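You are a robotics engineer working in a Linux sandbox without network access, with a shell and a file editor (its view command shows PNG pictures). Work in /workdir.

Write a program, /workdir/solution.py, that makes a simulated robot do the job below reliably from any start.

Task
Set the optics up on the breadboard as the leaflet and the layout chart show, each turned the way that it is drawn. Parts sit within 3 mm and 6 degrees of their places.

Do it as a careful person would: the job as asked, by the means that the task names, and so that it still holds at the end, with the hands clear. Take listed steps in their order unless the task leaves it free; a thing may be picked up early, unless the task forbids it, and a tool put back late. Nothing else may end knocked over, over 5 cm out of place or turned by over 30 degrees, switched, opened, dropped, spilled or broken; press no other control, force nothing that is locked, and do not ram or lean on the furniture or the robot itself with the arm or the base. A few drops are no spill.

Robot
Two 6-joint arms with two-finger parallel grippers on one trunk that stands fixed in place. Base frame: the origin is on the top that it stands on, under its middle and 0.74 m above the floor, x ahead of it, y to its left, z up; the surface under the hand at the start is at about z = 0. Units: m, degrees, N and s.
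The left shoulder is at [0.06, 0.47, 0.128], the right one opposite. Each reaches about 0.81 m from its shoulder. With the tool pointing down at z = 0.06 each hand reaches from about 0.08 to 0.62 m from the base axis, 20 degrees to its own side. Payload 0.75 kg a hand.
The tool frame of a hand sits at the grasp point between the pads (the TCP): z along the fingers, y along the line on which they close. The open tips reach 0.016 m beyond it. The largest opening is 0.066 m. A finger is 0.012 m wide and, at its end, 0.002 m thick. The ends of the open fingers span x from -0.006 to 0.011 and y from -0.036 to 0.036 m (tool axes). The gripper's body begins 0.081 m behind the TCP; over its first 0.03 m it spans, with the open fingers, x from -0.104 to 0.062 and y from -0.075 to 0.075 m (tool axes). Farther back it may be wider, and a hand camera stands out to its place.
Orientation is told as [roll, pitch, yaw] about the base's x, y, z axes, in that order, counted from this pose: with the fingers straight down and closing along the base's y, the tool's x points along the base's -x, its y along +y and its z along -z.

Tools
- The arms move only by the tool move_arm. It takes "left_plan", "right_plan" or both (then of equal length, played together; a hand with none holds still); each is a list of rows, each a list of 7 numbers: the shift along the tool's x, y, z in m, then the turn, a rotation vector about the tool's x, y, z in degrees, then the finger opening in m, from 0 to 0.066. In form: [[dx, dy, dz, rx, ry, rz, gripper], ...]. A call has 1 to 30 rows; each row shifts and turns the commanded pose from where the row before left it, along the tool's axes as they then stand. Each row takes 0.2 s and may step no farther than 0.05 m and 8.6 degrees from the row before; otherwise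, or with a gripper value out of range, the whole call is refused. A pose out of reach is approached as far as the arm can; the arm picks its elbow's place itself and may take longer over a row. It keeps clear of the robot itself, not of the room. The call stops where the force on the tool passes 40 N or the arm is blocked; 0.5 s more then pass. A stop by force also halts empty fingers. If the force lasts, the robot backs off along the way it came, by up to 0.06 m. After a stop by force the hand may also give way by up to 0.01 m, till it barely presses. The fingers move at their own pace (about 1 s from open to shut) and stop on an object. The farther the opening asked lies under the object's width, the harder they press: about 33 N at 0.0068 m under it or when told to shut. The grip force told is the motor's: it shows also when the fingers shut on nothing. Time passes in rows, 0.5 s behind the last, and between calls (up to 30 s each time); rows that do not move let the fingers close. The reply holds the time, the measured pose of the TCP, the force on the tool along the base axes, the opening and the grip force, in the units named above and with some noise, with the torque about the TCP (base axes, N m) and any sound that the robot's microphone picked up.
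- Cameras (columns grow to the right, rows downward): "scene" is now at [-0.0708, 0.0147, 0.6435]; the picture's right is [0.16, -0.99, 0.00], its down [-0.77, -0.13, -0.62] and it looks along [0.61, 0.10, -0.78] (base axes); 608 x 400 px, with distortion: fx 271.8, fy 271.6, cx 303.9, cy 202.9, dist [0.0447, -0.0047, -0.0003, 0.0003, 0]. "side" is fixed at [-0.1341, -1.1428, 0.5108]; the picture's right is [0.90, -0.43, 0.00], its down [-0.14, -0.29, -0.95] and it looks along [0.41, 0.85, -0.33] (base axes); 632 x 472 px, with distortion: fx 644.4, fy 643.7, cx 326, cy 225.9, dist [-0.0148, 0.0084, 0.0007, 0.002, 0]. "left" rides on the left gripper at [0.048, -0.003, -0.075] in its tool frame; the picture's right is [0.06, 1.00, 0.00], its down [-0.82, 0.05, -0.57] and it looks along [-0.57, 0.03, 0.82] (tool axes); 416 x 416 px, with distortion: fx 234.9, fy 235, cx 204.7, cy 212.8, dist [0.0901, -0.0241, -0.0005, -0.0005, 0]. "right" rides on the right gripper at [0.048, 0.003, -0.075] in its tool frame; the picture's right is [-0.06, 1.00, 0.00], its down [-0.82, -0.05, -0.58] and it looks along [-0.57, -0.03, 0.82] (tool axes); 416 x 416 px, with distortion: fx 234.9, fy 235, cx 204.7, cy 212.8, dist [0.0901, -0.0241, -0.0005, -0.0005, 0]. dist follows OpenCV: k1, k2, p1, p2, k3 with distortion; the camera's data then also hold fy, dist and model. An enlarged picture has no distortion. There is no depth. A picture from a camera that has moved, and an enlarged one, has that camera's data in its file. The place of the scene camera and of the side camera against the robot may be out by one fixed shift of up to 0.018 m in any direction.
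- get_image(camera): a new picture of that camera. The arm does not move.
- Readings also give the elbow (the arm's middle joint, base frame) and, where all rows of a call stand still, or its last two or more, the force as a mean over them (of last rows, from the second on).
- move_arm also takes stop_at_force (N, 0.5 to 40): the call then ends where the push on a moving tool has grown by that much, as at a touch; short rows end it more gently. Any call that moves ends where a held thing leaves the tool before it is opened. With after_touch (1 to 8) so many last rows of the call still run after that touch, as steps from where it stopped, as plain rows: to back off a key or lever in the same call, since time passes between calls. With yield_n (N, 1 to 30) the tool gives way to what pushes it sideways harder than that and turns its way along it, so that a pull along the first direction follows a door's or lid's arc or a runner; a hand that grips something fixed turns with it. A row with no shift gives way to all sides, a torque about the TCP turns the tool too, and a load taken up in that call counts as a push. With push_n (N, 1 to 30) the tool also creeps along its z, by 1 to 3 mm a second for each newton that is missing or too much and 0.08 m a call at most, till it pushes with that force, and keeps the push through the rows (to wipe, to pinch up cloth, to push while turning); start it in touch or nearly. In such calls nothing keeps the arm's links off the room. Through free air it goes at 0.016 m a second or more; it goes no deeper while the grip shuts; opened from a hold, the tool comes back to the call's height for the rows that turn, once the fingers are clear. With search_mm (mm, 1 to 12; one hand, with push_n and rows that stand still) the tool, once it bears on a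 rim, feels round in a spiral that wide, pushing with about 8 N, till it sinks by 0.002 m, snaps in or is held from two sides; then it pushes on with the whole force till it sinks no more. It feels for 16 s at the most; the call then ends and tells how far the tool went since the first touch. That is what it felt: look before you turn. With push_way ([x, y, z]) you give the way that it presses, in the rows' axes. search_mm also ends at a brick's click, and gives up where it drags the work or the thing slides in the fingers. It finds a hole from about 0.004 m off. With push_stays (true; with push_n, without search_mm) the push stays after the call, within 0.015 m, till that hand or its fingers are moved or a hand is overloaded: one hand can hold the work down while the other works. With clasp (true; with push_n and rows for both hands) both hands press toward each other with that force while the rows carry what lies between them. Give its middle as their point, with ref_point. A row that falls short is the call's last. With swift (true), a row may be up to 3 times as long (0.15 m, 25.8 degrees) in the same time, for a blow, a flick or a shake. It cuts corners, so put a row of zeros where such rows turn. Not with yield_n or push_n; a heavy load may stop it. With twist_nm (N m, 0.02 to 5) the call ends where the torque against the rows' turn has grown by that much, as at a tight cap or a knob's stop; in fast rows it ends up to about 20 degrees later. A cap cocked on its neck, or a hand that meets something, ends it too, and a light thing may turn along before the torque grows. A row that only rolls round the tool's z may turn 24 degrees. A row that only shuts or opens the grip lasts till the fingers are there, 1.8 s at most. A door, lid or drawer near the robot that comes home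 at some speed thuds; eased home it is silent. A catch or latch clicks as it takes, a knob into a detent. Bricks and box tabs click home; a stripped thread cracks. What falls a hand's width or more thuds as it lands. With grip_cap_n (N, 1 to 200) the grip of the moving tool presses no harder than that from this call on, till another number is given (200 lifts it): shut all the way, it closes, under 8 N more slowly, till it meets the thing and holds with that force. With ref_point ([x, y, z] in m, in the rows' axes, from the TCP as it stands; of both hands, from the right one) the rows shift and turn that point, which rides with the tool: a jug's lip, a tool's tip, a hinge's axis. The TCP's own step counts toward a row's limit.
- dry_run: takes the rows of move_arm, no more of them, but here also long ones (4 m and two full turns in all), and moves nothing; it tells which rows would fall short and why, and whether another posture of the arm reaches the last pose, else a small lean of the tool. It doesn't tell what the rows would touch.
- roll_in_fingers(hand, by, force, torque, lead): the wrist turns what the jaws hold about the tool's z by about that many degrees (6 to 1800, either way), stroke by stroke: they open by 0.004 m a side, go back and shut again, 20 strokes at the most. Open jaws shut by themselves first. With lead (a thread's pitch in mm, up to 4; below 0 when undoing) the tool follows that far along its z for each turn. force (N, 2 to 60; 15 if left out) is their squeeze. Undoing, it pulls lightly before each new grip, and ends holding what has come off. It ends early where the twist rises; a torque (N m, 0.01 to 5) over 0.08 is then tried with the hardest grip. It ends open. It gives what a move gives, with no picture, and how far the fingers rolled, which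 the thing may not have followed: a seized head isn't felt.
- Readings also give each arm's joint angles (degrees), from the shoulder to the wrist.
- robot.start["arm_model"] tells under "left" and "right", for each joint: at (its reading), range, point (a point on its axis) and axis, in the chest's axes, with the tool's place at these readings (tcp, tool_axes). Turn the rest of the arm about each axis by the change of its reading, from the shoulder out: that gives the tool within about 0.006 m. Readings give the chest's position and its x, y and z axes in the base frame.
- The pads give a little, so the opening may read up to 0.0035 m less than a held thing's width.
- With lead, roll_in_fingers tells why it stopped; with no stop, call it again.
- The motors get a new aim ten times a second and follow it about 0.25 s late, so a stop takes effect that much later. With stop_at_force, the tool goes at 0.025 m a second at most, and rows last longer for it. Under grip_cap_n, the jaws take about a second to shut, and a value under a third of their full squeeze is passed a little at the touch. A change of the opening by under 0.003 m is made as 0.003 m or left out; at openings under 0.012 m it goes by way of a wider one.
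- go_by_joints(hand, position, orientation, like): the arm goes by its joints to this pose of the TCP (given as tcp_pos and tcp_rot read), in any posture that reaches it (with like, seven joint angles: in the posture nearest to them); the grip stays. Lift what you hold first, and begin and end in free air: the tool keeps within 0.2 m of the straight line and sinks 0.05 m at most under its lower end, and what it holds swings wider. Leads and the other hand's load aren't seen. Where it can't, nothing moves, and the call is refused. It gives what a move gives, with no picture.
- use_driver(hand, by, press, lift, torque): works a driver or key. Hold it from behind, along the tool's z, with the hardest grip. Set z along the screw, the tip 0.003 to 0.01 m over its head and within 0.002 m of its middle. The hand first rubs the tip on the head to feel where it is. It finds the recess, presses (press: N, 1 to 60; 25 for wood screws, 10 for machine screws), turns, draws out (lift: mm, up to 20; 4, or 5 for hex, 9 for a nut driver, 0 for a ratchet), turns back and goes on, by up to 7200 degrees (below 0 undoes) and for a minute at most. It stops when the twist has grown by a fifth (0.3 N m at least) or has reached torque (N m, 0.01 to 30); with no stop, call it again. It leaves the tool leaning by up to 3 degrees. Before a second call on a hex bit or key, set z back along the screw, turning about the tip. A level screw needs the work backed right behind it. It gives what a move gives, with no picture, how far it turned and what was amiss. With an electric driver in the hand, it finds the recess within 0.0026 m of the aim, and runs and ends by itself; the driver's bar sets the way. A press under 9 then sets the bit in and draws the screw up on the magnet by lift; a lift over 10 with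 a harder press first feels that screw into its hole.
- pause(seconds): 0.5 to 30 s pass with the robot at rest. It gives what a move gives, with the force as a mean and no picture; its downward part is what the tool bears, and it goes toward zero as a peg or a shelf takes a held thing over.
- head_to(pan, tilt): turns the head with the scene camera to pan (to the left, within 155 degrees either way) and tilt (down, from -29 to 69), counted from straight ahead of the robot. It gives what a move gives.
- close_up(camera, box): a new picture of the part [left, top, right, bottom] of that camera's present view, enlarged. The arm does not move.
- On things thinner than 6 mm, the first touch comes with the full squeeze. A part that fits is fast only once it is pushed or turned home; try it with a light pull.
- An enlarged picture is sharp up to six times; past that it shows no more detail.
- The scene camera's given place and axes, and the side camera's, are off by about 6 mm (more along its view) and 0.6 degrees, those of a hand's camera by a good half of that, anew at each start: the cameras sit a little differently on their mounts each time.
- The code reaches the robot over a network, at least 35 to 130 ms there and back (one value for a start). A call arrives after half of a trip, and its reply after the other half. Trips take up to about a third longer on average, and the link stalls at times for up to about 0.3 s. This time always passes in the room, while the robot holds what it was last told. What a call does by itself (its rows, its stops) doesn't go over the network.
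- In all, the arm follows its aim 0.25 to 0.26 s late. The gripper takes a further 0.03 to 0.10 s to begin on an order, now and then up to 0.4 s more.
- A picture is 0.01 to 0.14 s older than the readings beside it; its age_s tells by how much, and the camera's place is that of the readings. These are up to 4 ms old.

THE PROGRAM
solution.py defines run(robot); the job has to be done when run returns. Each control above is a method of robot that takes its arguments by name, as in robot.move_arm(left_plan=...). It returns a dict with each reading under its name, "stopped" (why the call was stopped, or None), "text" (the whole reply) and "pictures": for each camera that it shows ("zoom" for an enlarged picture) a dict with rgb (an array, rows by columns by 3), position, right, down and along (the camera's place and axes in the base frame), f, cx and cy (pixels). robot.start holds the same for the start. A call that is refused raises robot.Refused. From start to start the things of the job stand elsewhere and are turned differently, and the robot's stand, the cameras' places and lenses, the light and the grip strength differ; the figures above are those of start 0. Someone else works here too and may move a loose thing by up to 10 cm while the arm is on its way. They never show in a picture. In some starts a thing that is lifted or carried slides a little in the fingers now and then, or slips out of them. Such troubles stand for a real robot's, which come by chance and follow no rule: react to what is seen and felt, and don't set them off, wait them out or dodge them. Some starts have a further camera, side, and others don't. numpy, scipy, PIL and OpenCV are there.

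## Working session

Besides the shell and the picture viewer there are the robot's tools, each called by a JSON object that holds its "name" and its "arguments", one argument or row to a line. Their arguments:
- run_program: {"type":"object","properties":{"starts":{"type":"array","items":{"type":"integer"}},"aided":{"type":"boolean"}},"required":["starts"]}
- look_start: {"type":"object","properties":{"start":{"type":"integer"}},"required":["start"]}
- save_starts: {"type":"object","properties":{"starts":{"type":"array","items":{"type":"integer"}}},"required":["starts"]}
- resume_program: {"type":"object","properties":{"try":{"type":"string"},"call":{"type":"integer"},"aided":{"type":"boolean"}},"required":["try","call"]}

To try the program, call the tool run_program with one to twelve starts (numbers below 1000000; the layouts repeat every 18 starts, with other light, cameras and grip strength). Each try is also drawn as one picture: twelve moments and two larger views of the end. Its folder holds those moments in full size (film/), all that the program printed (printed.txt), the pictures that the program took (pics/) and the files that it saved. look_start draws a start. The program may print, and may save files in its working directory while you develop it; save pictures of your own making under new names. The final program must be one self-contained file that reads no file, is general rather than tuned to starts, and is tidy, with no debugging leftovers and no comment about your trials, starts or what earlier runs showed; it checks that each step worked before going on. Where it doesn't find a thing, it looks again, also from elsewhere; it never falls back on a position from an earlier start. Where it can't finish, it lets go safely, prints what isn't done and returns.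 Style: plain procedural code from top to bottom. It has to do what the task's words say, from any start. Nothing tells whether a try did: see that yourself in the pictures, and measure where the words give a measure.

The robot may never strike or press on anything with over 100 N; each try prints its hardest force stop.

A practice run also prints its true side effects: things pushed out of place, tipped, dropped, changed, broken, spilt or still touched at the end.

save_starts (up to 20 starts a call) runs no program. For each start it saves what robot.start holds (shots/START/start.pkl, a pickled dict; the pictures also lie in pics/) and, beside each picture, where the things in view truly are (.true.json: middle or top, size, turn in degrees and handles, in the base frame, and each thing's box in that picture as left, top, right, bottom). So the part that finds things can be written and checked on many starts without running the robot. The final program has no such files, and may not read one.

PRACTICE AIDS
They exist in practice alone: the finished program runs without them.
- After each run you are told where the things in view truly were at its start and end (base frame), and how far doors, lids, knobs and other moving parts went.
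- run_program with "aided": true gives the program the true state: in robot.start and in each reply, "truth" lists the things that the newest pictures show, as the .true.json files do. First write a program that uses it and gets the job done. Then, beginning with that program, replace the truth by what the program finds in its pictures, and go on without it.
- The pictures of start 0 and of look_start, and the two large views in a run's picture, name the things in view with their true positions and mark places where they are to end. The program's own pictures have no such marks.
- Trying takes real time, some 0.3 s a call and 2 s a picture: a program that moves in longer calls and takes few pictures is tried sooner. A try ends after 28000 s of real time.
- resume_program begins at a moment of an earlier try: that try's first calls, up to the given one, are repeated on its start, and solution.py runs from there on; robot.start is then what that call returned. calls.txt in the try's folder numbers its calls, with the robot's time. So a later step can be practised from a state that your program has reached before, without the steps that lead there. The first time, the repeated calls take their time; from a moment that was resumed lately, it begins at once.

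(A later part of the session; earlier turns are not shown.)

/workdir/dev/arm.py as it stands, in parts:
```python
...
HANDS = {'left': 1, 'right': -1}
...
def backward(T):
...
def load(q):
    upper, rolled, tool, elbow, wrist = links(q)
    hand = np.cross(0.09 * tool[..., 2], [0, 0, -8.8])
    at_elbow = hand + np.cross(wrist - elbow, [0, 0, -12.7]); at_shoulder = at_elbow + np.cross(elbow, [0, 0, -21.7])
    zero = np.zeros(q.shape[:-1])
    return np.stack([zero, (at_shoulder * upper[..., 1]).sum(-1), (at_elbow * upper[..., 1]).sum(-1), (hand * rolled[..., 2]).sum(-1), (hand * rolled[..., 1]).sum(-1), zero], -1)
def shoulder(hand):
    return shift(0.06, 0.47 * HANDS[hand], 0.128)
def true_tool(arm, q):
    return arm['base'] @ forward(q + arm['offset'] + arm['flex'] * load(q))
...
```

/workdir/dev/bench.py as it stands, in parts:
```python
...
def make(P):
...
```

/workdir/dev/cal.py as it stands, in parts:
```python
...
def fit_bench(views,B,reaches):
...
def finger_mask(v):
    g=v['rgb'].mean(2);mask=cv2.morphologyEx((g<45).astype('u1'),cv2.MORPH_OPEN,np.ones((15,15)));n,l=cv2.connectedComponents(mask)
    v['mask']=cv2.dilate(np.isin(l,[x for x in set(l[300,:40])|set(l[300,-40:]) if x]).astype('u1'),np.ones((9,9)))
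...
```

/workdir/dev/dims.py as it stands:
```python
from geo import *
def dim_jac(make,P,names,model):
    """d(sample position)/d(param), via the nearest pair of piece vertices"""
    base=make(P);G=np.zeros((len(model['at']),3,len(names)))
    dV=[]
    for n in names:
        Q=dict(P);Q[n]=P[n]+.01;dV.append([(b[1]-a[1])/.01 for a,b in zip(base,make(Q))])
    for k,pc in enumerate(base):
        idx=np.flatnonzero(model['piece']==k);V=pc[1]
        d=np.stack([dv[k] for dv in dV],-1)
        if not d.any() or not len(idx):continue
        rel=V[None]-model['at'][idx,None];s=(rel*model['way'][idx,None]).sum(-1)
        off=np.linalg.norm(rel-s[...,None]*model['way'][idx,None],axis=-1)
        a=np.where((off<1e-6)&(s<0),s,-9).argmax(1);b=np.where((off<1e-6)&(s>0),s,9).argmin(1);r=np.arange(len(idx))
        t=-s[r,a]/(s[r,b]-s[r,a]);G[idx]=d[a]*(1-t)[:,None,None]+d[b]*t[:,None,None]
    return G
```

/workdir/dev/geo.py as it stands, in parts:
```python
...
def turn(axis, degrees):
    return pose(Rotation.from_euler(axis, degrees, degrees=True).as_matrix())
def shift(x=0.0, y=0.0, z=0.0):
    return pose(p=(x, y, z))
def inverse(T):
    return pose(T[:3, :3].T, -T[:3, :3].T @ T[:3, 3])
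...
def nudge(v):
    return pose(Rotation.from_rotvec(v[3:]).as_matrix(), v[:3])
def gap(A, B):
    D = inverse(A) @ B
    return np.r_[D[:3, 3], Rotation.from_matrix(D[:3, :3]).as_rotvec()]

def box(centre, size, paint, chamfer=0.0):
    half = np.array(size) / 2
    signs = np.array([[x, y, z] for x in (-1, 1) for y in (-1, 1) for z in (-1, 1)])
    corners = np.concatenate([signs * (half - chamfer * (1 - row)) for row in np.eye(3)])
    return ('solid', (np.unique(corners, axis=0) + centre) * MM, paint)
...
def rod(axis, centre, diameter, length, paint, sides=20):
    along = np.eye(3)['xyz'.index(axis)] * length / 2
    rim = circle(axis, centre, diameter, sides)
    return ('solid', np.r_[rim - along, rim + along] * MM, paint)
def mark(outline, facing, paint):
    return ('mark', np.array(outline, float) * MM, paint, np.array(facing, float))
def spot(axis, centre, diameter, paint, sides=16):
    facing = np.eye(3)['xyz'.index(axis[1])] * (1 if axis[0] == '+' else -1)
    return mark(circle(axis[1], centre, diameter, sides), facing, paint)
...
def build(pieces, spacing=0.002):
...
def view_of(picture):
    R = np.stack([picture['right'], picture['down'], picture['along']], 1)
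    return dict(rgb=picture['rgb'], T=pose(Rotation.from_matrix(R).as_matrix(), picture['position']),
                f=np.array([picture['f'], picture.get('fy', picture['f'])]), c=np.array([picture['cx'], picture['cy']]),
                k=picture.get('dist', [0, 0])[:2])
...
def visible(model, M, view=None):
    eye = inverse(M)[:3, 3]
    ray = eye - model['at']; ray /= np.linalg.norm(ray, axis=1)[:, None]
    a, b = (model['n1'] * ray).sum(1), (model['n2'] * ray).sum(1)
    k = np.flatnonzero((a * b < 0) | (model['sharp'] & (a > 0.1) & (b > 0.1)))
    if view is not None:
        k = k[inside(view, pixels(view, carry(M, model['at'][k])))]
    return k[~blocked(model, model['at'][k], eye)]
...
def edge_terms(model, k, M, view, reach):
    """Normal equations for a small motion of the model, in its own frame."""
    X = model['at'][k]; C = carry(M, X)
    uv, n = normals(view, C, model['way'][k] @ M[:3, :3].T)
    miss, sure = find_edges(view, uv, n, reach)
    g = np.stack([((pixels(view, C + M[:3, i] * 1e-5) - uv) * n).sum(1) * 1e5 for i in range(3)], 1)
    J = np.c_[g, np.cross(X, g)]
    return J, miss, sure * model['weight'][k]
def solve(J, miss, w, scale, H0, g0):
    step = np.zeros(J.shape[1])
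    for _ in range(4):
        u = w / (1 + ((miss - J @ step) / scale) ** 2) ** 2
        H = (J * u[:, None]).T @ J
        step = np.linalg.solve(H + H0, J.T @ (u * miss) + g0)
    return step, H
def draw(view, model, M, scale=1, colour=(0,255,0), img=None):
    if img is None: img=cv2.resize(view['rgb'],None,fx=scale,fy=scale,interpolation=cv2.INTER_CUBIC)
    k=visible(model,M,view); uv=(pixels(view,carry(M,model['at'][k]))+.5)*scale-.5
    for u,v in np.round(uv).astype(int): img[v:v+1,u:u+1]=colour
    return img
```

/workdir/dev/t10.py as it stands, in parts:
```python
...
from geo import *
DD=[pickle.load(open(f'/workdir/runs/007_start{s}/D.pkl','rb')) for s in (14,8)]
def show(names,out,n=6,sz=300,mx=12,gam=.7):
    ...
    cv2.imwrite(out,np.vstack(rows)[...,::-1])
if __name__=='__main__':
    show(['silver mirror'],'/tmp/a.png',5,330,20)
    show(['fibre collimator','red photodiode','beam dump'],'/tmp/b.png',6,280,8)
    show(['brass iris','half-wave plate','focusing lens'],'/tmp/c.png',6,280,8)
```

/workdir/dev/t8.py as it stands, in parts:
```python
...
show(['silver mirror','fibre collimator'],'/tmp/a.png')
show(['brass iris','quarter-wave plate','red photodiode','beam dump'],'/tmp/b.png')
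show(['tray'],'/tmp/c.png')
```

View /tmp/a.png

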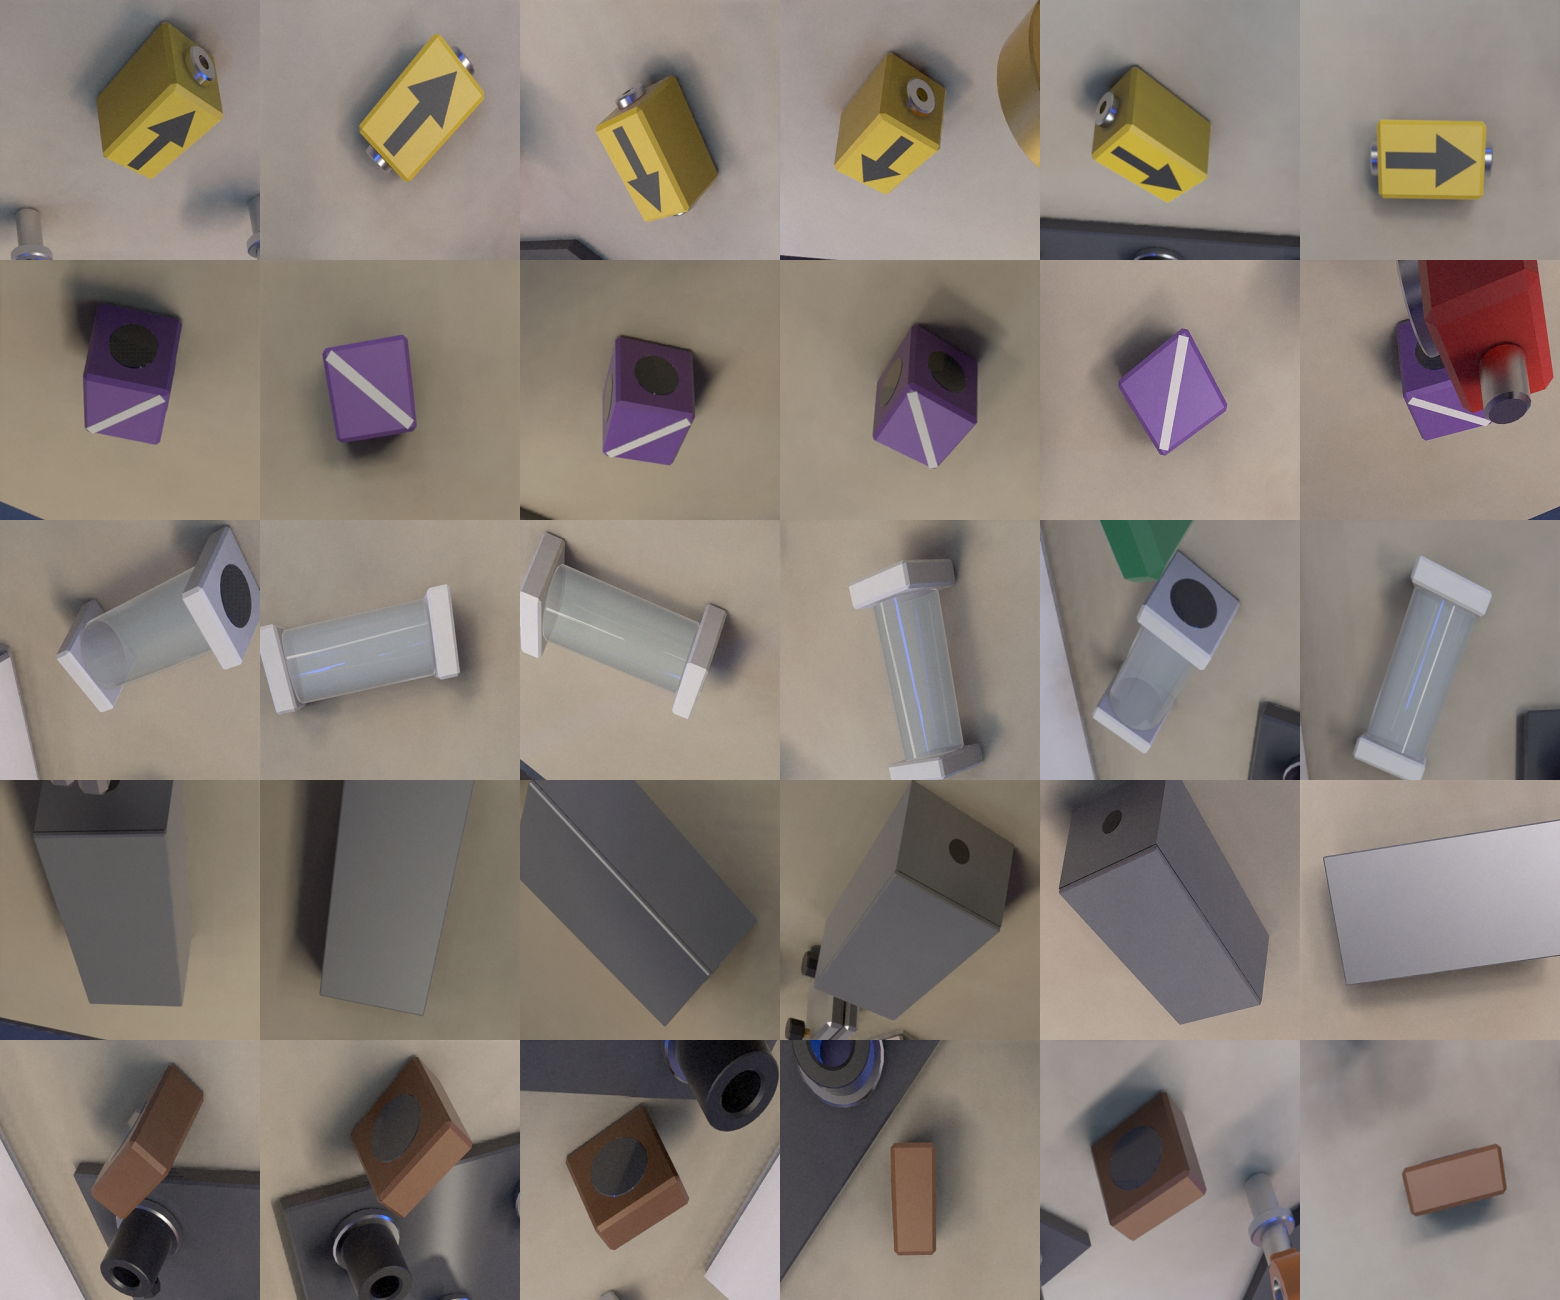

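View /tmp/b.png

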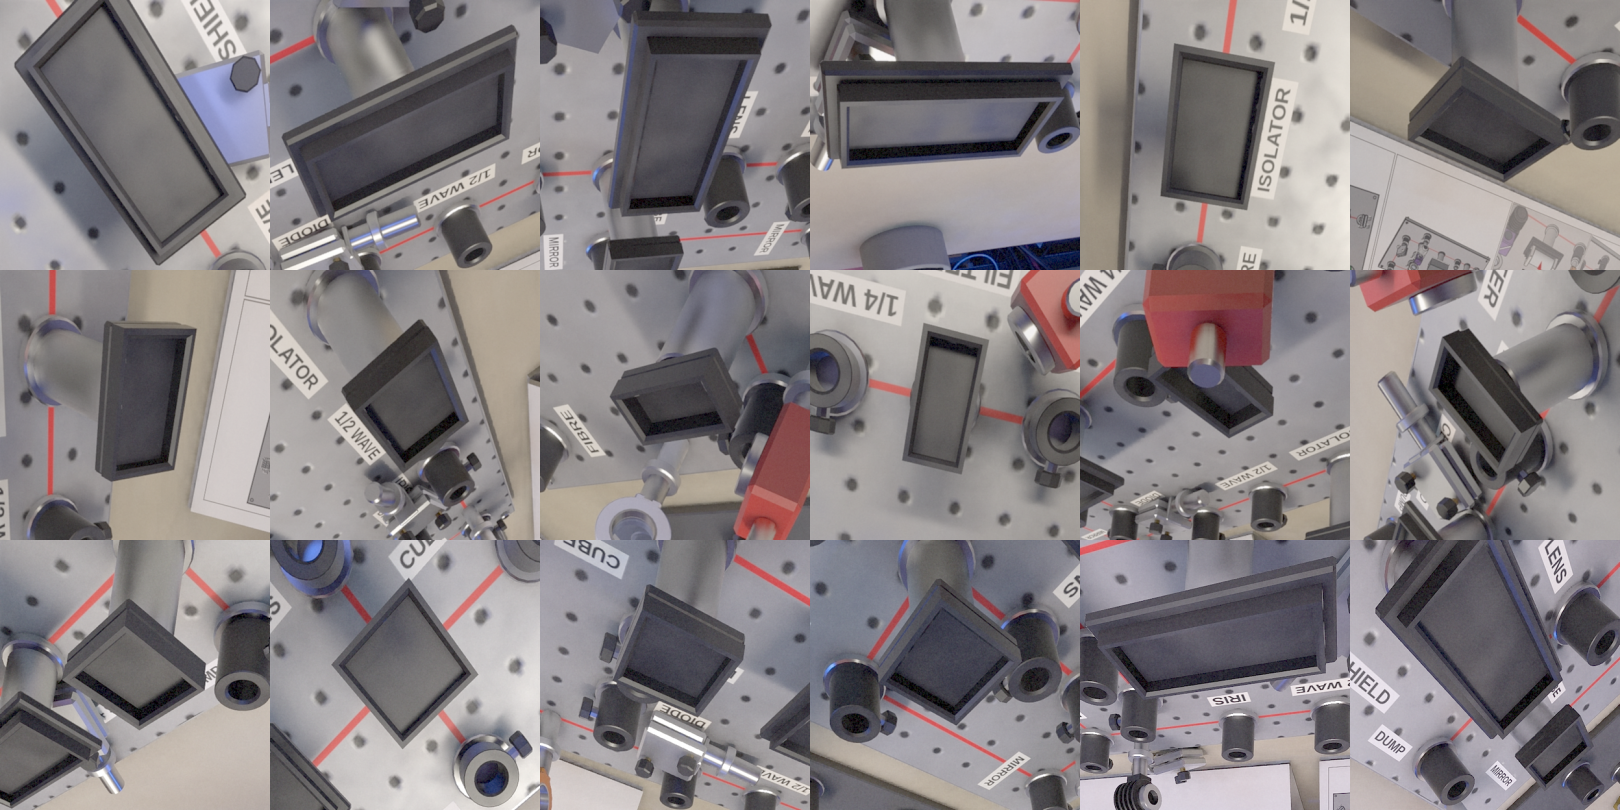

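View /tmp/c.png

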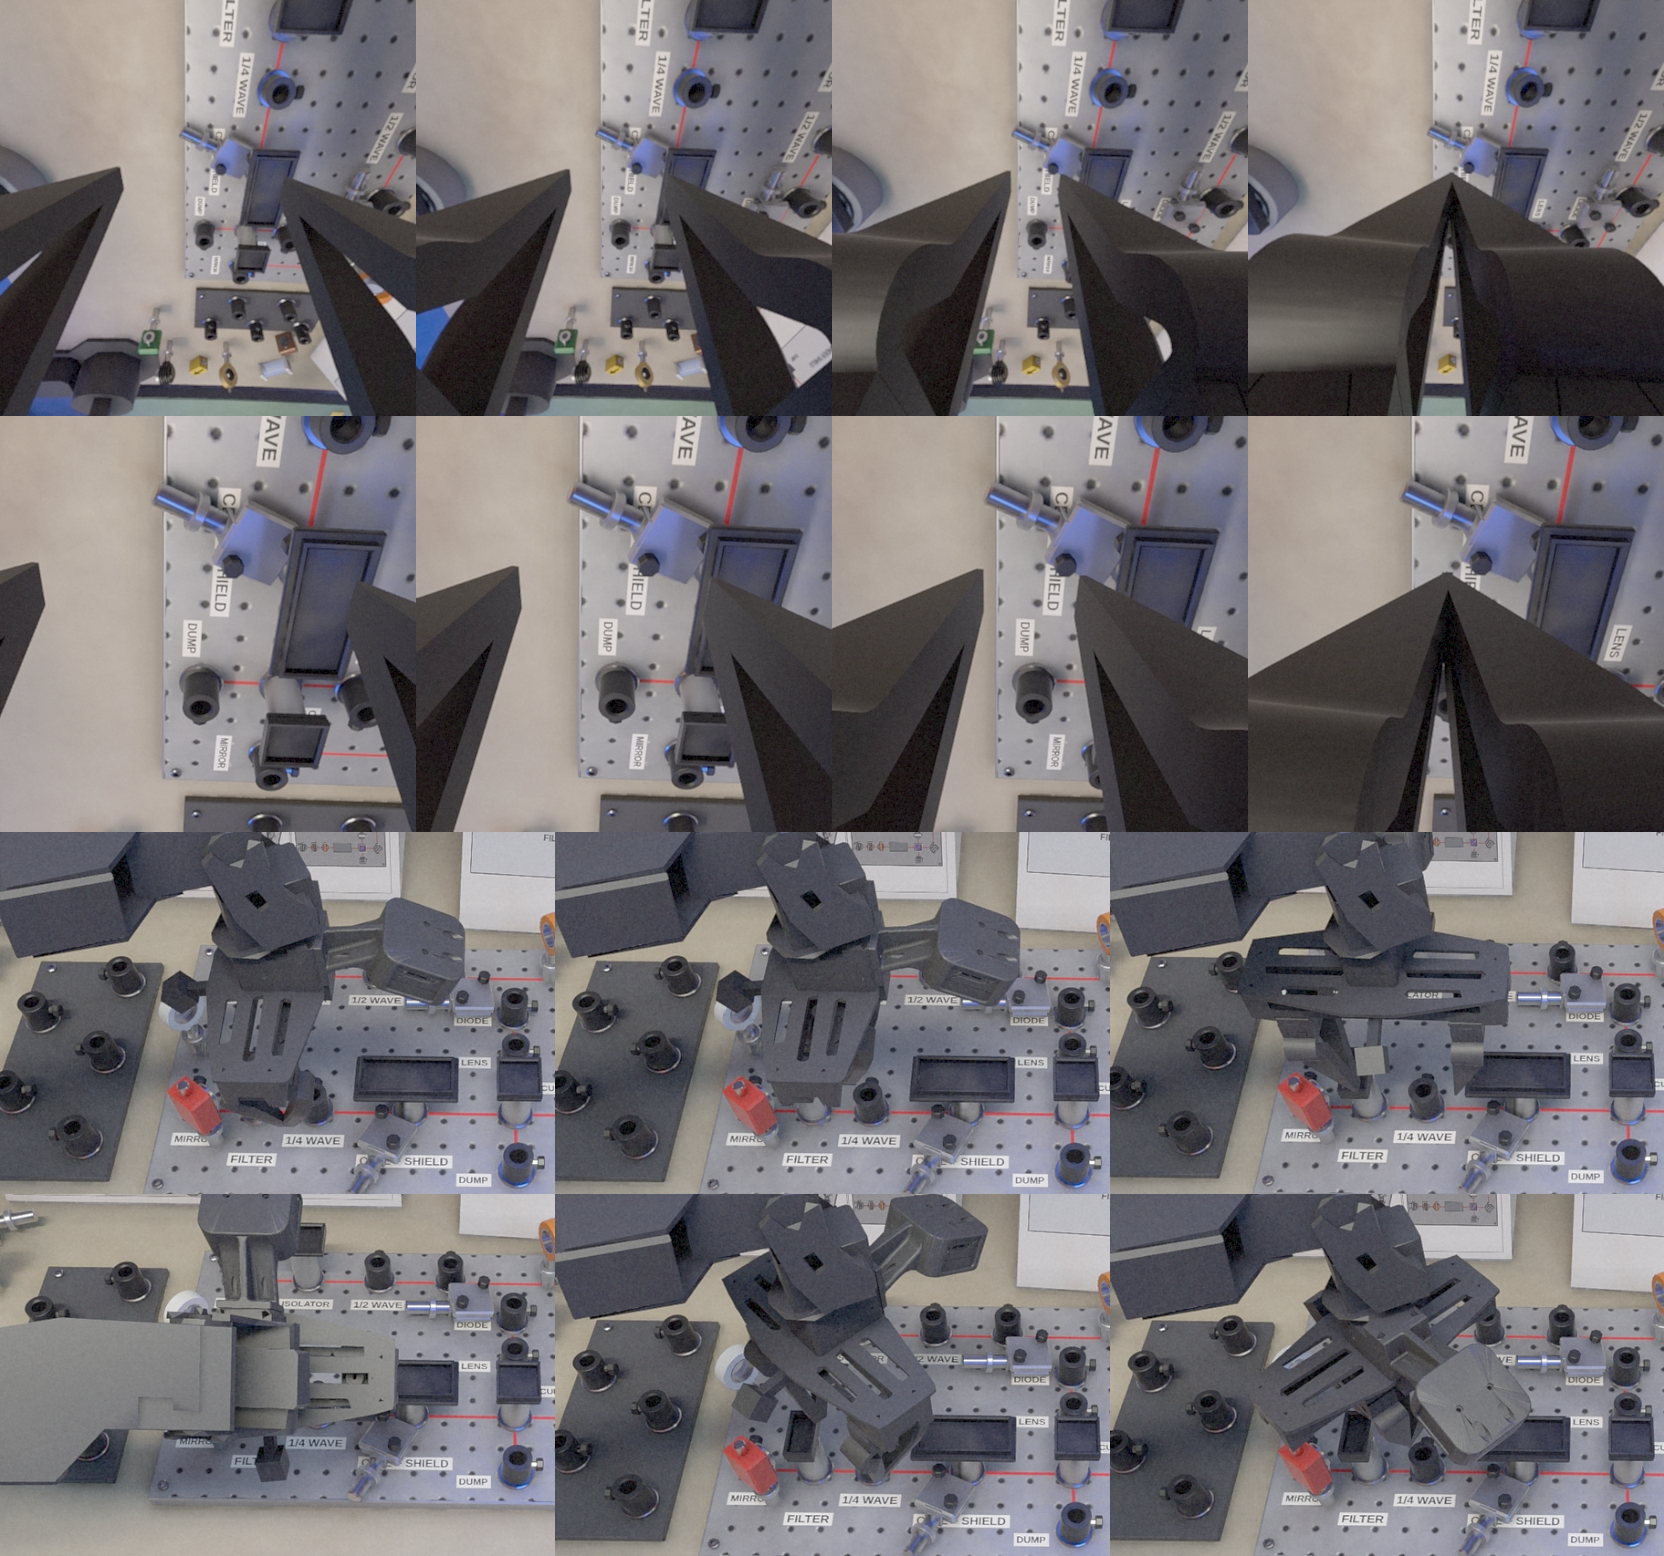

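```bash
cd /workdir/dev; cat > parts.py <<'EOF'
from geo import *
PP=dict(pd=12,ph=43,cd=21,c0=22,c1=26,z=62,
 rd=38,rt=12,bd=23,bt=13,bi=20,rfx=11,rfy=14,rf0=42,pind=4,pin1=89,
 fx=11,fy=34,fz=32,fc=2,fbd=18,fb1=17,fbi=10,fkd=9,fk1=17,fo=0,
 dx=20,dy=30,d0=43,d1=82,dc=2,do=0,drd=21,dr1=14.5,dri=13,dpd=9,dp1=93,
 ud=32,ut=2.2,up=5,uo=-1,ucd=22,uc0=14,urd=21,ur0=11,ur1=17,uri=12,ufx=14,ufy=14,
 mb0=-7.5,mb1=-.5,mf0=1,mf1=7,mby=38,mbz=38,mfy=36,mfz=36,mc=1.5,mz=63,mkd=11,mk0=12,mk1=20,mky=13,mkz=13,mrd=29,mr1=10,mri=25,mpx=16,mpy=20,mp0=42,mpo=0,
 ix=42,iy=26,iz=26,ic=1.2,ird=11,ir1=23.5,iri=5,a0=-17,a1=2,a2=17,aw=3,ah=9,
 c=30,cc=1.2,cdisc=18,cl=18,cw=1.6,
 vx=70,vy=28,vt=7,vd=24,vdisc=16,vc=.6,
 sx=83,sy=41,sz=33,sd=6,sdz=15,
 bx=16,by=36,bc=1.5,bdisc=24)
def span(x0,x1,dy,dz,z,paint,c=0): return box(((x0+x1)/2,0,z),(x1-x0,dy,dz),paint,c)
def tube(x0,x1,d,z,paint,sides=20,y=0): return rod('x',((x0+x1)/2,y,z),d,x1-x0,paint,sides)
def post(P): return [rod('z',(0,0,P['ph']/2),P['pd'],P['ph'],'steel'),rod('z',(0,0,(P['c0']+P['c1'])/2),P['cd'],P['c1']-P['c0'],'steel')]
def ring(P,paint):
    z=P['z']
    return post(P)+[rod('x',(0,0,z),P['rd'],P['rt'],paint,28),box((0,0,P['rf0']+2),(P['rfx'],P['rfy'],4),paint)]+[spot(s+'x',(k*P['rt']/2,0,z),P['bd'],'glass',20) for s,k in (('+',1),('-',-1))]
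def fibre(P):
    z=P['z'];o=P['fo']
    return post(P)+[box((o,0,z),(P['fx'],P['fy'],P['fz']),'green',P['fc']),tube(0,P['fb1'],P['fbd'],z,'steel'),spot('+x',(P['fb1'],0,z),P['fbi'],'glass'),tube(-P['fk1'],0,P['fkd'],z,'black',8)]
def diode(P):
    z=P['z']
    return post(P)+[box((P['do'],0,(P['d0']+P['d1'])/2),(P['dx'],P['dy'],P['d1']-P['d0']),'red',P['dc']),tube(0,P['dr1'],P['drd'],z,'steel'),spot('+x',(P['dr1'],0,z),P['dri'],'black'),rod('z',(P['do'],0,(P['dp1']+70)/2),P['dpd'],P['dp1']-70,'steel',12)]
def dump(P):
    z=P['z']
    return post(P)+[rod('x',(P['uo']+i*P['up'],0,z),P['ud'],P['ut'],'black') for i in range(-2,3)]+[tube(-P['uc0'],P['ur0'],P['ucd'],z,'black'),tube(P['ur0'],P['ur1'],P['urd'],z,'steel'),spot('+x',(P['ur1'],0,z),P['uri'],'black'),box((0,0,46),(P['ufx'],P['ufy'],8),'black')]
def mirror(P):
    z=P['mz']
    return post(P)+[span(P['mb0'],P['mb1'],P['mby'],P['mbz'],z,'steel',P['mc']),span(P['mf0'],P['mf1'],P['mfy'],P['mfz'],z,'steel',P['mc']),tube(3,P['mr1'],P['mrd'],z,'black'),spot('+x',(P['mr1'],0,z),P['mri'],'glass',20),box((P['mpo'],0,P['mp0']+1.5),(P['mpx'],P['mpy'],3),'steel')]+[p for s in (1,-1) for p in (tube(-P['mk1'],-P['mk0'],P['mkd'],z+s*P['mkz'],'black',8,-s*P['mky']),tube(-P['mk0'],-3,4,z+s*P['mkz'],'gold',6,-s*P['mky']))]
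def isolator(P):
    h=P['iz'];a0,a1,a2,w,b=[P[k] for k in ('a0','a1','a2','aw','ah')]
    return [box((0,0,h/2),(P['ix'],P['iy'],h),'yellow',P['ic']),rod('x',(0,0,h/2),P['ird'],2*P['ir1'],'steel',12),mark([[a0,-w,h],[a1,-w,h],[a1,-b,h],[a2,0,h],[a1,b,h],[a1,w,h],[a0,w,h]],(0,0,1),'black')]
def cube(P):
    c=P['c'];l=P['cl']*.7071;w=P['cw']*.7071
    return [box((0,0,c/2),(c,c,c),'purple',P['cc']),mark([[l+w,-l+w,c],[-l+w,l+w,c],[-l-w,l-w,c],[l-w,-l-w,c]],(0,0,1),'white')]+[spot(s+a,(k*c/2*(a=='x'),k*c/2*(a=='y'),c/2),P['cdisc'],'black') for a in 'xy' for s,k in (('+',1),('-',-1))]
def cell(P):
    h=P['vy'];x=P['vx']/2
    return [rod('x',(0,0,h/2),P['vd'],2*x-4,'glass')]+[p for s,k in (('+',1),('-',-1)) for p in (box((k*(x-P['vt']/2),0,h/2),(P['vt'],h,h),'white',P['vc']),spot(s+'x',(k*x,0,h/2),P['vdisc'],'black'))]
def shield(P):
    return [box((0,0,P['sz']/2),(P['sx'],P['sy'],P['sz']),'grey')]+[spot(s+'x',(k*P['sx']/2,0,P['sdz']),P['sd'],'black',8) for s,k in (('+',1),('-',-1))]
def filt(P):
    h=P['by']
    return [box((0,0,h/2),(P['bx'],h,h),'brown',P['bc'])]+[spot(s+'x',(k*P['bx']/2,0,h/2),P['bdisc'],'glass') for s,k in (('+',1),('-',-1))]
MAKE={'fibre collimator':fibre,'half-wave plate':lambda P:ring(P,'blue'),'quarter-wave plate':lambda P:ring(P,'orange'),'focusing lens':lambda P:ring(P,'white'),
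 'brass iris':lambda P:ring(P,'gold')+[rod('z',(0,0,(P['pin1']+78)/2),P['pind'],P['pin1']-78,'steel',8)],'silver mirror':mirror,'red photodiode':diode,'beam dump':dump,
 'optical isolator':isolator,'splitter cube':cube,'vapour cell':cell,'magnetic shield':shield,'filter block':filt}
EOF
cat > t11.py <<'EOF'
import pickle,sys,time
from parts import *
np.set_printoptions(linewidth=200,suppress=True,precision=2)
DD=[pickle.load(open(f'/workdir/runs/007_start{s}/D.pkl','rb')) for s in (14,8)]
INST=[]
for D,W,_ in DD:
    d={}
    for n,t,v in D:
        if isinstance(t,dict): d.setdefault(str(t),dict(name=n,t=t,W=W,views=[]))['views'].append(v)
    INST+=d.values()
def fit(m,Pz,views,reaches):
    for i,r in enumerate(reaches):
        if i%2==0: ks=[visible(m,inverse(v['T'])@Pz,v) for v in views]
        T=[edge_terms(m,k,inverse(v['T'])@Pz,v,r*v['f'][0]*1e-3/np.linalg.norm(v['T'][:3,3]-Pz[:3,3])) for v,k in zip(views,ks) if len(k)>5]
        J,e,w=[np.concatenate(a) for a in zip(*T)]
        st,H=solve(J,e,w,max(r*2,1),np.eye(6)*1e3,np.zeros(6));Pz=Pz@nudge(st)
    return Pz,(w*(abs(e-J@st)<1.5)).sum()/len(w)
if __name__=='__main__':
  for I in INST:
    t=I['t'];m=build(MAKE[I['name']](PP),.003);V=np.concatenate(m['solids']);c=(V.min(0)+V.max(0))/2
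    if t['tilt']==0: C=[I['W']@shift(*t['centre'])@turn('z',t['yaw']+a)@shift(*-c) for a in (0,90,180,270)]
    else: C=[I['W']@shift(*t['centre'])@turn('z',a)@turn('y',t['tilt'])@shift(*-c) for a in range(0,360,15)]
    R=[fit(m,p,I['views'],[4,3,2,1.5,1,1]) for p in C];i=np.argmax([r[1] for r in R]);I['P']=R[i][0]
    print(I['name'],i,round(R[i][1],2),t['yaw'],gap(C[i],I['P'])*[1e3,1e3,1e3,57,57,57])
    for v in I['views']: v.pop('dx',0);v.pop('dy',0)
  pickle.dump(INST,open('/tmp/inst.pkl','wb'))
EOF
time python3 t11.py
```

```text
fibre collimator 3 0.11 -176.0 [ 0.68 -2.09 -0.19 -2.82 -0.96  2.73]
half-wave plate 3 0.19 114.0 [ 2.52 -1.45  1.06 -0.4  -2.8  -6.61]
brass iris 1 0.11 150.0 [-1.88  0.55 -0.15  2.09  1.09 -5.2 ]
silver mirror 22 0.3 65.0 [-23.11 -10.79 -14.57   2.53   0.21 -11.85]
silver mirror 5 0.14 8.0 [-0.36  0.7   0.63  1.5   0.09  2.28]
silver mirror 11 0.11 -162.0 [-1.71  0.2   0.43  0.13  1.9   5.28]
quarter-wave plate 1 0.11 26.0 [-2.94  1.71  1.11  1.48  3.09  4.65]
focusing lens 3 0.22 141.0 [-2.3  -1.04  2.66 -0.8  -0.43 -4.64]
red photodiode 3 0.25 52.0 [ 2.49 -1.8   0.16  1.32 -0.47 -3.06]
beam dump 1 0.26 -70.0 [ 1.04 -2.66 -2.25 -1.16 -1.01 -0.62]
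optical isolator 1 0.11 -126.0 [ 3.86 -1.25  0.07 -2.02 -5.55  0.5 ]
splitter cube 1 0.24 27.0 [-1.47  0.26  1.4  -0.97 -3.46 -0.13]
vapour cell 2 0.2 38.0 [ 4.18  0.1  -2.25  0.8  -0.56 -1.09]
magnetic shield 0 0.32 108.0 [-5.64 -0.29 -0.3   0.47 -0.42 -0.59]
filter block 1 0.17 -139.0 [-1.08 -0.21 -1.16  0.69  0.78  1.06]
fibre collimator 3 0.08 111.0 [ 2.85 -1.22  0.24 -0.97 -2.73 -1.67]
half-wave plate 1 0.19 -36.0 [ 0.51 -0.22  1.33 -2.58  0.39 -2.46]
brass iris 1 0.23 -47.0 [ 4.41  0.34 -0.71  0.46 -1.75 -4.02]
silver mirror 6 0.18 173.0 [-1.07  2.48  1.62  2.18 -0.45 -3.53]
silver mirror 6 0.12 -162.0 [ 1.41 -1.02  0.67 -1.27 -1.63  2.2 ]
silver mirror 11 0.13 -135.0 [ 0.85  0.48  1.04  0.92 -2.21 -1.68]
quarter-wave plate 3 0.14 -29.0 [-4.38  0.6   0.17  0.03  3.61  6.13]
focusing lens 1 0.18 14.0 [-0.45  0.44  1.4   0.31  0.85  3.21]
red photodiode 0 0.22 68.0 [ 2.01  1.73 -0.93 -0.06 -0.46  1.39]
beam dump 1 0.28 -163.0 [-1.68  1.38  0.41  0.49  1.46 -0.23]
optical isolator 0 0.12 139.0 [ 0.51 -0.5   0.16  0.75  0.44 -0.54]
splitter cube 1 0.21 -117.0 [-1.44  4.27 -0.89  4.31 -3.83  4.06]
vapour cell 2 0.2 65.0 [-2.77  0.15 -0.67 -0.65 -0.37  0.39]
magnetic shield 2 0.54 -48.0 [ 6.02 -1.97 -1.53 -1.65 -0.28  0.57]
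filter block 3 0.13 -97.0 [-2.73 -2.43  1.98 -1.02  0.66  1.62]
real	0m10.449s
user	0m9.694s
sys	0m0.549s
```

```bash
cd /workdir/dev; cat > t12.py <<'EOF'
import pickle,sys
from parts import *
def ov(INST,P,sel,out,sz=330,own=False):
    rows=[]
    for i in sel:
        I=INST[i];m=build(MAKE[I['name']](P),.001);r=[]
        for v in I['views']:
            M=v['M'] if own else inverse(v['T'])@I['P']
            w=dict(v,rgb=(255*(v['rgb']/255.)**.7).astype('u1'));h,wd=w['rgb'].shape[:2];s=sz/h
            img=draw(w,m,M,s);x=(img.shape[1]-sz)//2;r.append(cv2.resize(img[:,x:x+sz],(sz,sz)))
        rows.append(np.hstack(r+[r[0]*0]*(5-len(r))))
    cv2.imwrite(out,np.vstack(rows)[...,::-1])
if __name__=='__main__':
    INST=pickle.load(open('/tmp/inst.pkl','rb'));ov(INST,PP,[0,10,26],'/tmp/a.png')
EOF
python3 t12.py; tail -n 30 ../runs/007_start14/printed.txt
```

```text
board 0.4545568477743839 [ 0.3507  0.0608  0.0082  0.0105  0.0008 -0.0083]
left 0.26 [ -2.6 -17.1  -6.2 -17.1 -41.5  -5.5] [0.]
left 0.35 [ -3.6  -8.1  -2.  -28.7   2.3  -0.1] [0.4 0.4]
left 0.48 [  4.5   4.4  -2.    9.  -14.   -3.6] [0.6 2.  2.8]
left 0.46 [  5.7   0.4   0.    9.7 -14.8   3.3] [2.5 4.4 1.4 3.6]
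left 0.49 [ 7.6 -0.5 -0.7 11.7 -8.5  7.9] [5.7 3.9 1.5 2.  1.3]
left 0.48 [ 0.7  0.2  0.5  0.7 -1.9  1.5] [6.  3.9 1.5 1.7 1.1 0.5]
left 0.36 [ 1.  -1.7 -0.4 -6.3 -3.4 -1.8] [6.4 4.1 1.2 1.6 1.  0.4 0.8]
left 0.44 [ 1.  -0.3 -0.9 -2.3 -5.3 -2.1] [6.6 4.5 0.8 1.5 1.1 0.7 0.7 1. ]
[ 0.14 -0.09 -0.34 -2.83 -0.27  2.11  0.53 -3.79  2.56 -0.36  0.16  0.15 -7.85 16.21 -0.21 -0.09 -0.08  0.28 -0.   -0.02  0.05  0.14 -0.02  0.  ]
right 0.42 [15.4  1.5 -1.3 39.2 -7.7 59. ] [0.]
right 0.41 [ 10.3  -6.7   0.7 -19.7  -7.    1.9] [0.3 0.3]
right 0.53 [-5.2  0.2 -0.7  5.3 22.2  4. ] [0.5 3.3 1.3]
right 0.44 [-1.3  0.8 -0.6  3.3  7.9  2.4] [0.5 4.  0.7 1.2]
right 0.53 [-1.6  0.9 -0.1  0.6  0.8  0.7] [0.9 4.4 0.8 1.  0.7]
right 0.49 [-0.8 -0.3  0.4 -1.9  3.3  0.2] [0.9 4.6 0.6 0.9 0.8 0.6]
right 0.43 [-4.8 -3.8  1.7 -8.9 17.1 10.8] [1.7 4.  0.8 0.9 1.  0.6 4. ]
right 0.48 [-0.3 -1.1 -0.3 -4.5  1.7  1.6] [1.6 4.1 0.6 1.  1.1 0.6 3.9 0.8]
[-0.39 -0.31  0.11  2.86  1.81  1.97  4.69 -0.09  2.48 -0.29 -0.12 -0.09 -6.05  9.91 -0.58  0.05 -0.27 -0.83 -0.    0.    0.04  0.22  0.13  0.  ]
cal 37.02507948875427 6.748688807
all 281.0296368598938
```

View /tmp/a.png

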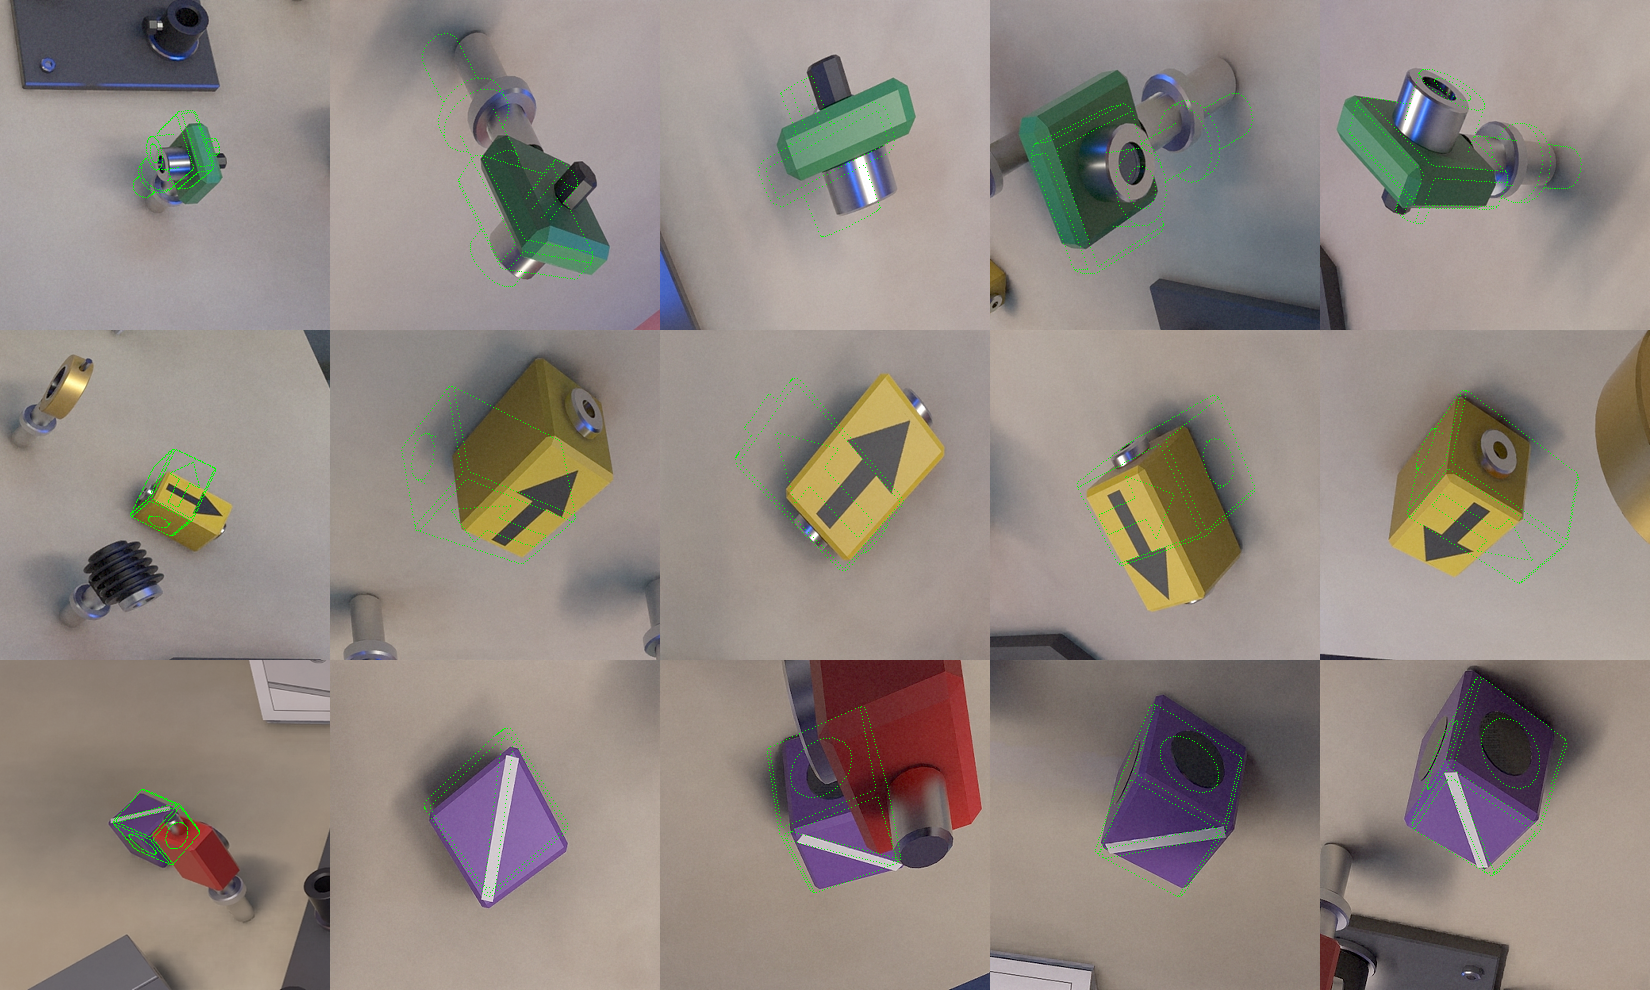

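```bash
cd /workdir/runs/007_start14; ls; ls pics | head -50 | tr '\n' ' '; cat pics/$(ls pics | grep json | sed -n 10p); echo; head -30 calls.txt; python3 -c "
import pickle
s=pickle.load(open('/workdir/shots/14/start.pkl','rb'));print(s.keys())
import json;print([t for t in json.load(open('/workdir/shots/14/pics/000_scene.true.json')) ][:3] if 1 else 0)
" 2>&1 | cut -c1-1500
```

```text
D.pkl
calls.txt
film
film.png
pics
printed.txt
solution.py
000_left.json 000_left.png 000_right.json 000_right.png 000_scene.json 000_scene.png 000_side.json 000_side.png 007_scene.json 007_scene.png 008_zoom.json 008_zoom.png 009_zoom.json 009_zoom.png 010_zoom.json 010_zoom.png 014_left.json 014_left.png 017_left.json 017_left.png 021_left.json 021_left.png 025_left.json 025_left.png 028_left.json 028_left.png 032_left.json 032_left.png 036_left.json 036_left.png 039_left.json 039_left.png 044_right.json 044_right.png 048_right.json 048_right.png 051_right.json 051_right.png 055_right.json 055_right.png 059_right.json 059_right.png 062_right.json 062_right.png 066_right.json 066_right.png 069_right.json 069_right.png 072_zoom.json 072_zoom.png {"position": [0.3533, 0.2706, 0.2783], "right": [0.6951, -0.7189, 0.0003], "down": [-0.6841, -0.6614, 0.3078], "along": [-0.221, -0.2141, -0.9515], "f": 234.9, "cx": 204.7, "cy": 212.8, "fy": 235.0, "dist": [0.0901, -0.0241, -0.0005, -0.0005, 0], "model": "radial", "age_s": 0.088}
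1 0.9 s go_by_joints
2 2.2 s move_arm
3 3.1 s go_by_joints
4 4.4 s move_arm
5 5.6 s head_to
6 5.7 s get_image
7 7.0 s close_up
8 7.0 s close_up
9 7.1 s close_up
10 10.0 s move_arm
11 11.1 s pause
12 11.1 s get_image
13 14.6 s move_arm
14 15.6 s pause
15 15.7 s get_image
16 18.0 s move_arm
17 19.0 s pause
18 19.1 s get_image
19 22.6 s move_arm
20 23.6 s pause
21 23.7 s get_image
22 27.3 s move_arm
23 28.3 s pause
24 28.4 s get_image
25 30.8 s move_arm
26 31.8 s pause
27 31.9 s get_image
28 34.8 s move_arm
29 35.9 s pause
30 36.0 s get_image
dict_keys(['stopped', 'text', 'time_s', 'left_tcp_pos', 'left_tcp_rot', 'left_contact_force', 'left_wrist_torque', 'left_gripper_width', 'left_grip_force', 'left_joint angles', 'left_elbow', 'right_tcp_pos', 'right_tcp_rot', 'right_contact_force', 'right_wrist_torque', 'right_gripper_width', 'right_grip_force', 'right_joint angles', 'right_elbow', 'chest position', 'chest axes', 'head pan, tilt', 'pictures', 'arm_model'])
['time_s', 'things']
```

```bash
cd /workdir/dev; cat > rp.py <<'EOF'
import json,glob,pickle,os
from cal import *
np.set_printoptions(linewidth=200,suppress=True,precision=2)
def pic(f):
    p=json.load(open(f[:-4]+'.json'));p['rgb']=cv2.imread(f)[...,::-1].copy();return view_of(p)
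def pics(run): return sorted(glob.glob(f'/workdir/runs/{run}/pics/*.png'))
EOF
cat > t13.py <<'EOF'
from rp import *
import bench
from dims import dim_jac
V=[]
for s in (14,8):
    D,W,arms=pickle.load(open(f'/workdir/runs/007_start{s}/D.pkl','rb'))
    F=pics(f'007_start{s}')
    for hand in HANDS:
        fs=[f for f in F if f.endswith(hand+'.png')][1:9]
        print(len(fs),len(arms[hand]['sights']))
        for f in fs:
            v=pic(f);q=backward(inverse(shoulder(hand))@v['T']@inverse(arms[hand]['given mount']));v['T']=true_tool(arms[hand],q)@arms[hand]['mount'];finger_mask(v);v['q']=q;v['hand']=hand;v['kind']='cal';v['s']=s;V.append(v)
    for n,t,v in D:
        if n in('tray','holder','grip'):
            if 'hand' in v and n=='x': finger_mask(v)
            v['kind']=n;v['s']=s;V.append(v)
V=[v for v in V if v['kind']!='grip']
for v in V:
    sc=v['f'][0]/235 if 'hand' in v else 1
    B,q,H=fit_bench([v],np.eye(4),[8*sc,6*sc,4*sc,3*sc]);B,q,H=fit_bench([v],B,[3*sc,2*sc,1.5*sc,3]);v['M']=inverse(v['T'])@B;v['quality']=q
    print(v['s'],v['kind'],v.get('hand'),round(q,2),gap(v['T'],inverse(v['M']))*[1e3,1e3,1e3,57,57,57]) if v['kind']=='cal' else print(round(q,2),end=' ')
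    v.pop('dx');v.pop('dy')
pickle.dump(V,open('/tmp/bv.pkl','wb'))
m=build(bench.make(bench.BP),.001)
sel=[V[0],V[1],V[6],V[9],V[14]]+[v for v in V if v['kind']=='holder' and 'hand' in v][:3]+[v for v in V if v['kind']=='tray' and 'hand' in v][:16:4]
im=[draw(dict(v,rgb=(255*(v['rgb']/255.)**.6).astype('u1')),m,v['M']) for v in sel]
cv2.imwrite('/tmp/a.png',np.vstack([np.hstack(im[i:i+4]) for i in (0,4,8)])[...,::-1])
EOF
time python3 t13.py
```

```text
8 8
8 8
8 8
8 8
14 cal left 0.31 [ 0.43 -2.09  1.51 -0.32 -0.02  0.08]
14 cal left 0.34 [-2.19 -2.36  1.36 -0.43  0.53  0.07]
14 cal left 0.47 [ 0.46  0.17 -0.4  -0.01 -0.13  0.02]
14 cal left 0.46 [ 0.37 -0.19 -0.19  0.15 -0.16 -0.02]
14 cal left 0.48 [ 1.02  0.71 -0.2   0.18 -0.14 -0.03]
14 cal left 0.47 [-0.3   0.38  0.11  0.08  0.05  0.09]
14 cal left 0.36 [ 0.9  -1.23  0.2  -0.16 -0.15 -0.17]
14 cal left 0.43 [ 0.75  0.31 -0.49  0.03 -0.15 -0.03]
14 cal right 0.41 [ 0.97  0.14  0.12  0.09 -0.17 -0.04]
14 cal right 0.4 [ 2.41 -1.44  1.22 -0.28 -0.58 -0.1 ]
14 cal right 0.52 [-0.41  0.08 -0.23  0.01  0.12 -0.01]
14 cal right 0.44 [-0.43  0.54 -0.21  0.17  0.09  0.07]
14 cal right 0.52 [-0.15  1.01 -0.55  0.19 -0.02  0.04]
14 cal right 0.49 [-0.14  0.38  0.27  0.04  0.01 -0.05]
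14 cal right 0.43 [-3.77 -3.12  1.22 -0.41  0.75  0.54]
14 cal right 0.47 [-0.26 -0.79 -0.11 -0.16  0.06  0.05]
0.44 0.41 0.46 0.48 0.29 0.42 0.35 0.38 0.4 0.35 0.45 0.38 0.34 0.31 0.23 0.37 0.35 0.23 0.4 0.27 0.33 0.24 0.29 0.32 0.38 0.18 0.27 0.39 0.36 0.35 8 cal left 0.45 [-1.73  0.05  0.73  0.04  0.31  0.14]
8 cal left 0.38 [-2.77 -0.24  2.   -0.03  0.67  0.1 ]
8 cal left 0.49 [ 0.63 -0.74 -0.21 -0.14 -0.12 -0.06]
8 cal left 0.56 [-0.55  0.91  0.44  0.25  0.17 -0.01]
8 cal left 0.53 [-0.45  0.55 -0.22  0.09  0.09 -0.03]
8 cal left 0.51 [-0.59  1.41  0.44  0.27  0.11  0.13]
8 cal left 0.43 [ 1.38 -3.12  1.72 -0.41 -0.29 -0.34]
8 cal left 0.48 [-0.58 -0.65 -0.16 -0.07  0.1   0.04]
8 cal right 0.35 [ 0.06  0.12  0.64 -0.01 -0.05 -0.01]
8 cal right 0.39 [ 2.33 -2.01  0.63 -0.4  -0.53 -0.01]
8 cal right 0.5 [-0.38 -0.02 -0.57 -0.05  0.12  0.01]
8 cal right 0.41 [-0.67  0.01 -0.22  0.08  0.15  0.09]
8 cal right 0.54 [-0.19  1.31 -0.36  0.27 -0.05  0.02]
8 cal right 0.46 [-0.2   0.35  0.34  0.06 -0.03 -0.05]
8 cal right 0.41 [-2.49 -3.77  0.83 -0.53  0.49  0.42]
8 cal right 0.47 [-0.25  0.25 -0.64  0.05  0.1   0.02]
0.49 0.44 0.47 0.49 0.32 0.39 0.44 0.32 0.32 0.4 0.36 0.34 0.42 0.36 0.25 0.43 0.42 0.34 0.45 0.31 0.29 0.23 0.33 0.38 0.34 0.26 0.26 0.4 0.36 0.38 
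real	0m6.592s
user	0m7.551s
sys	0m0.174s
```

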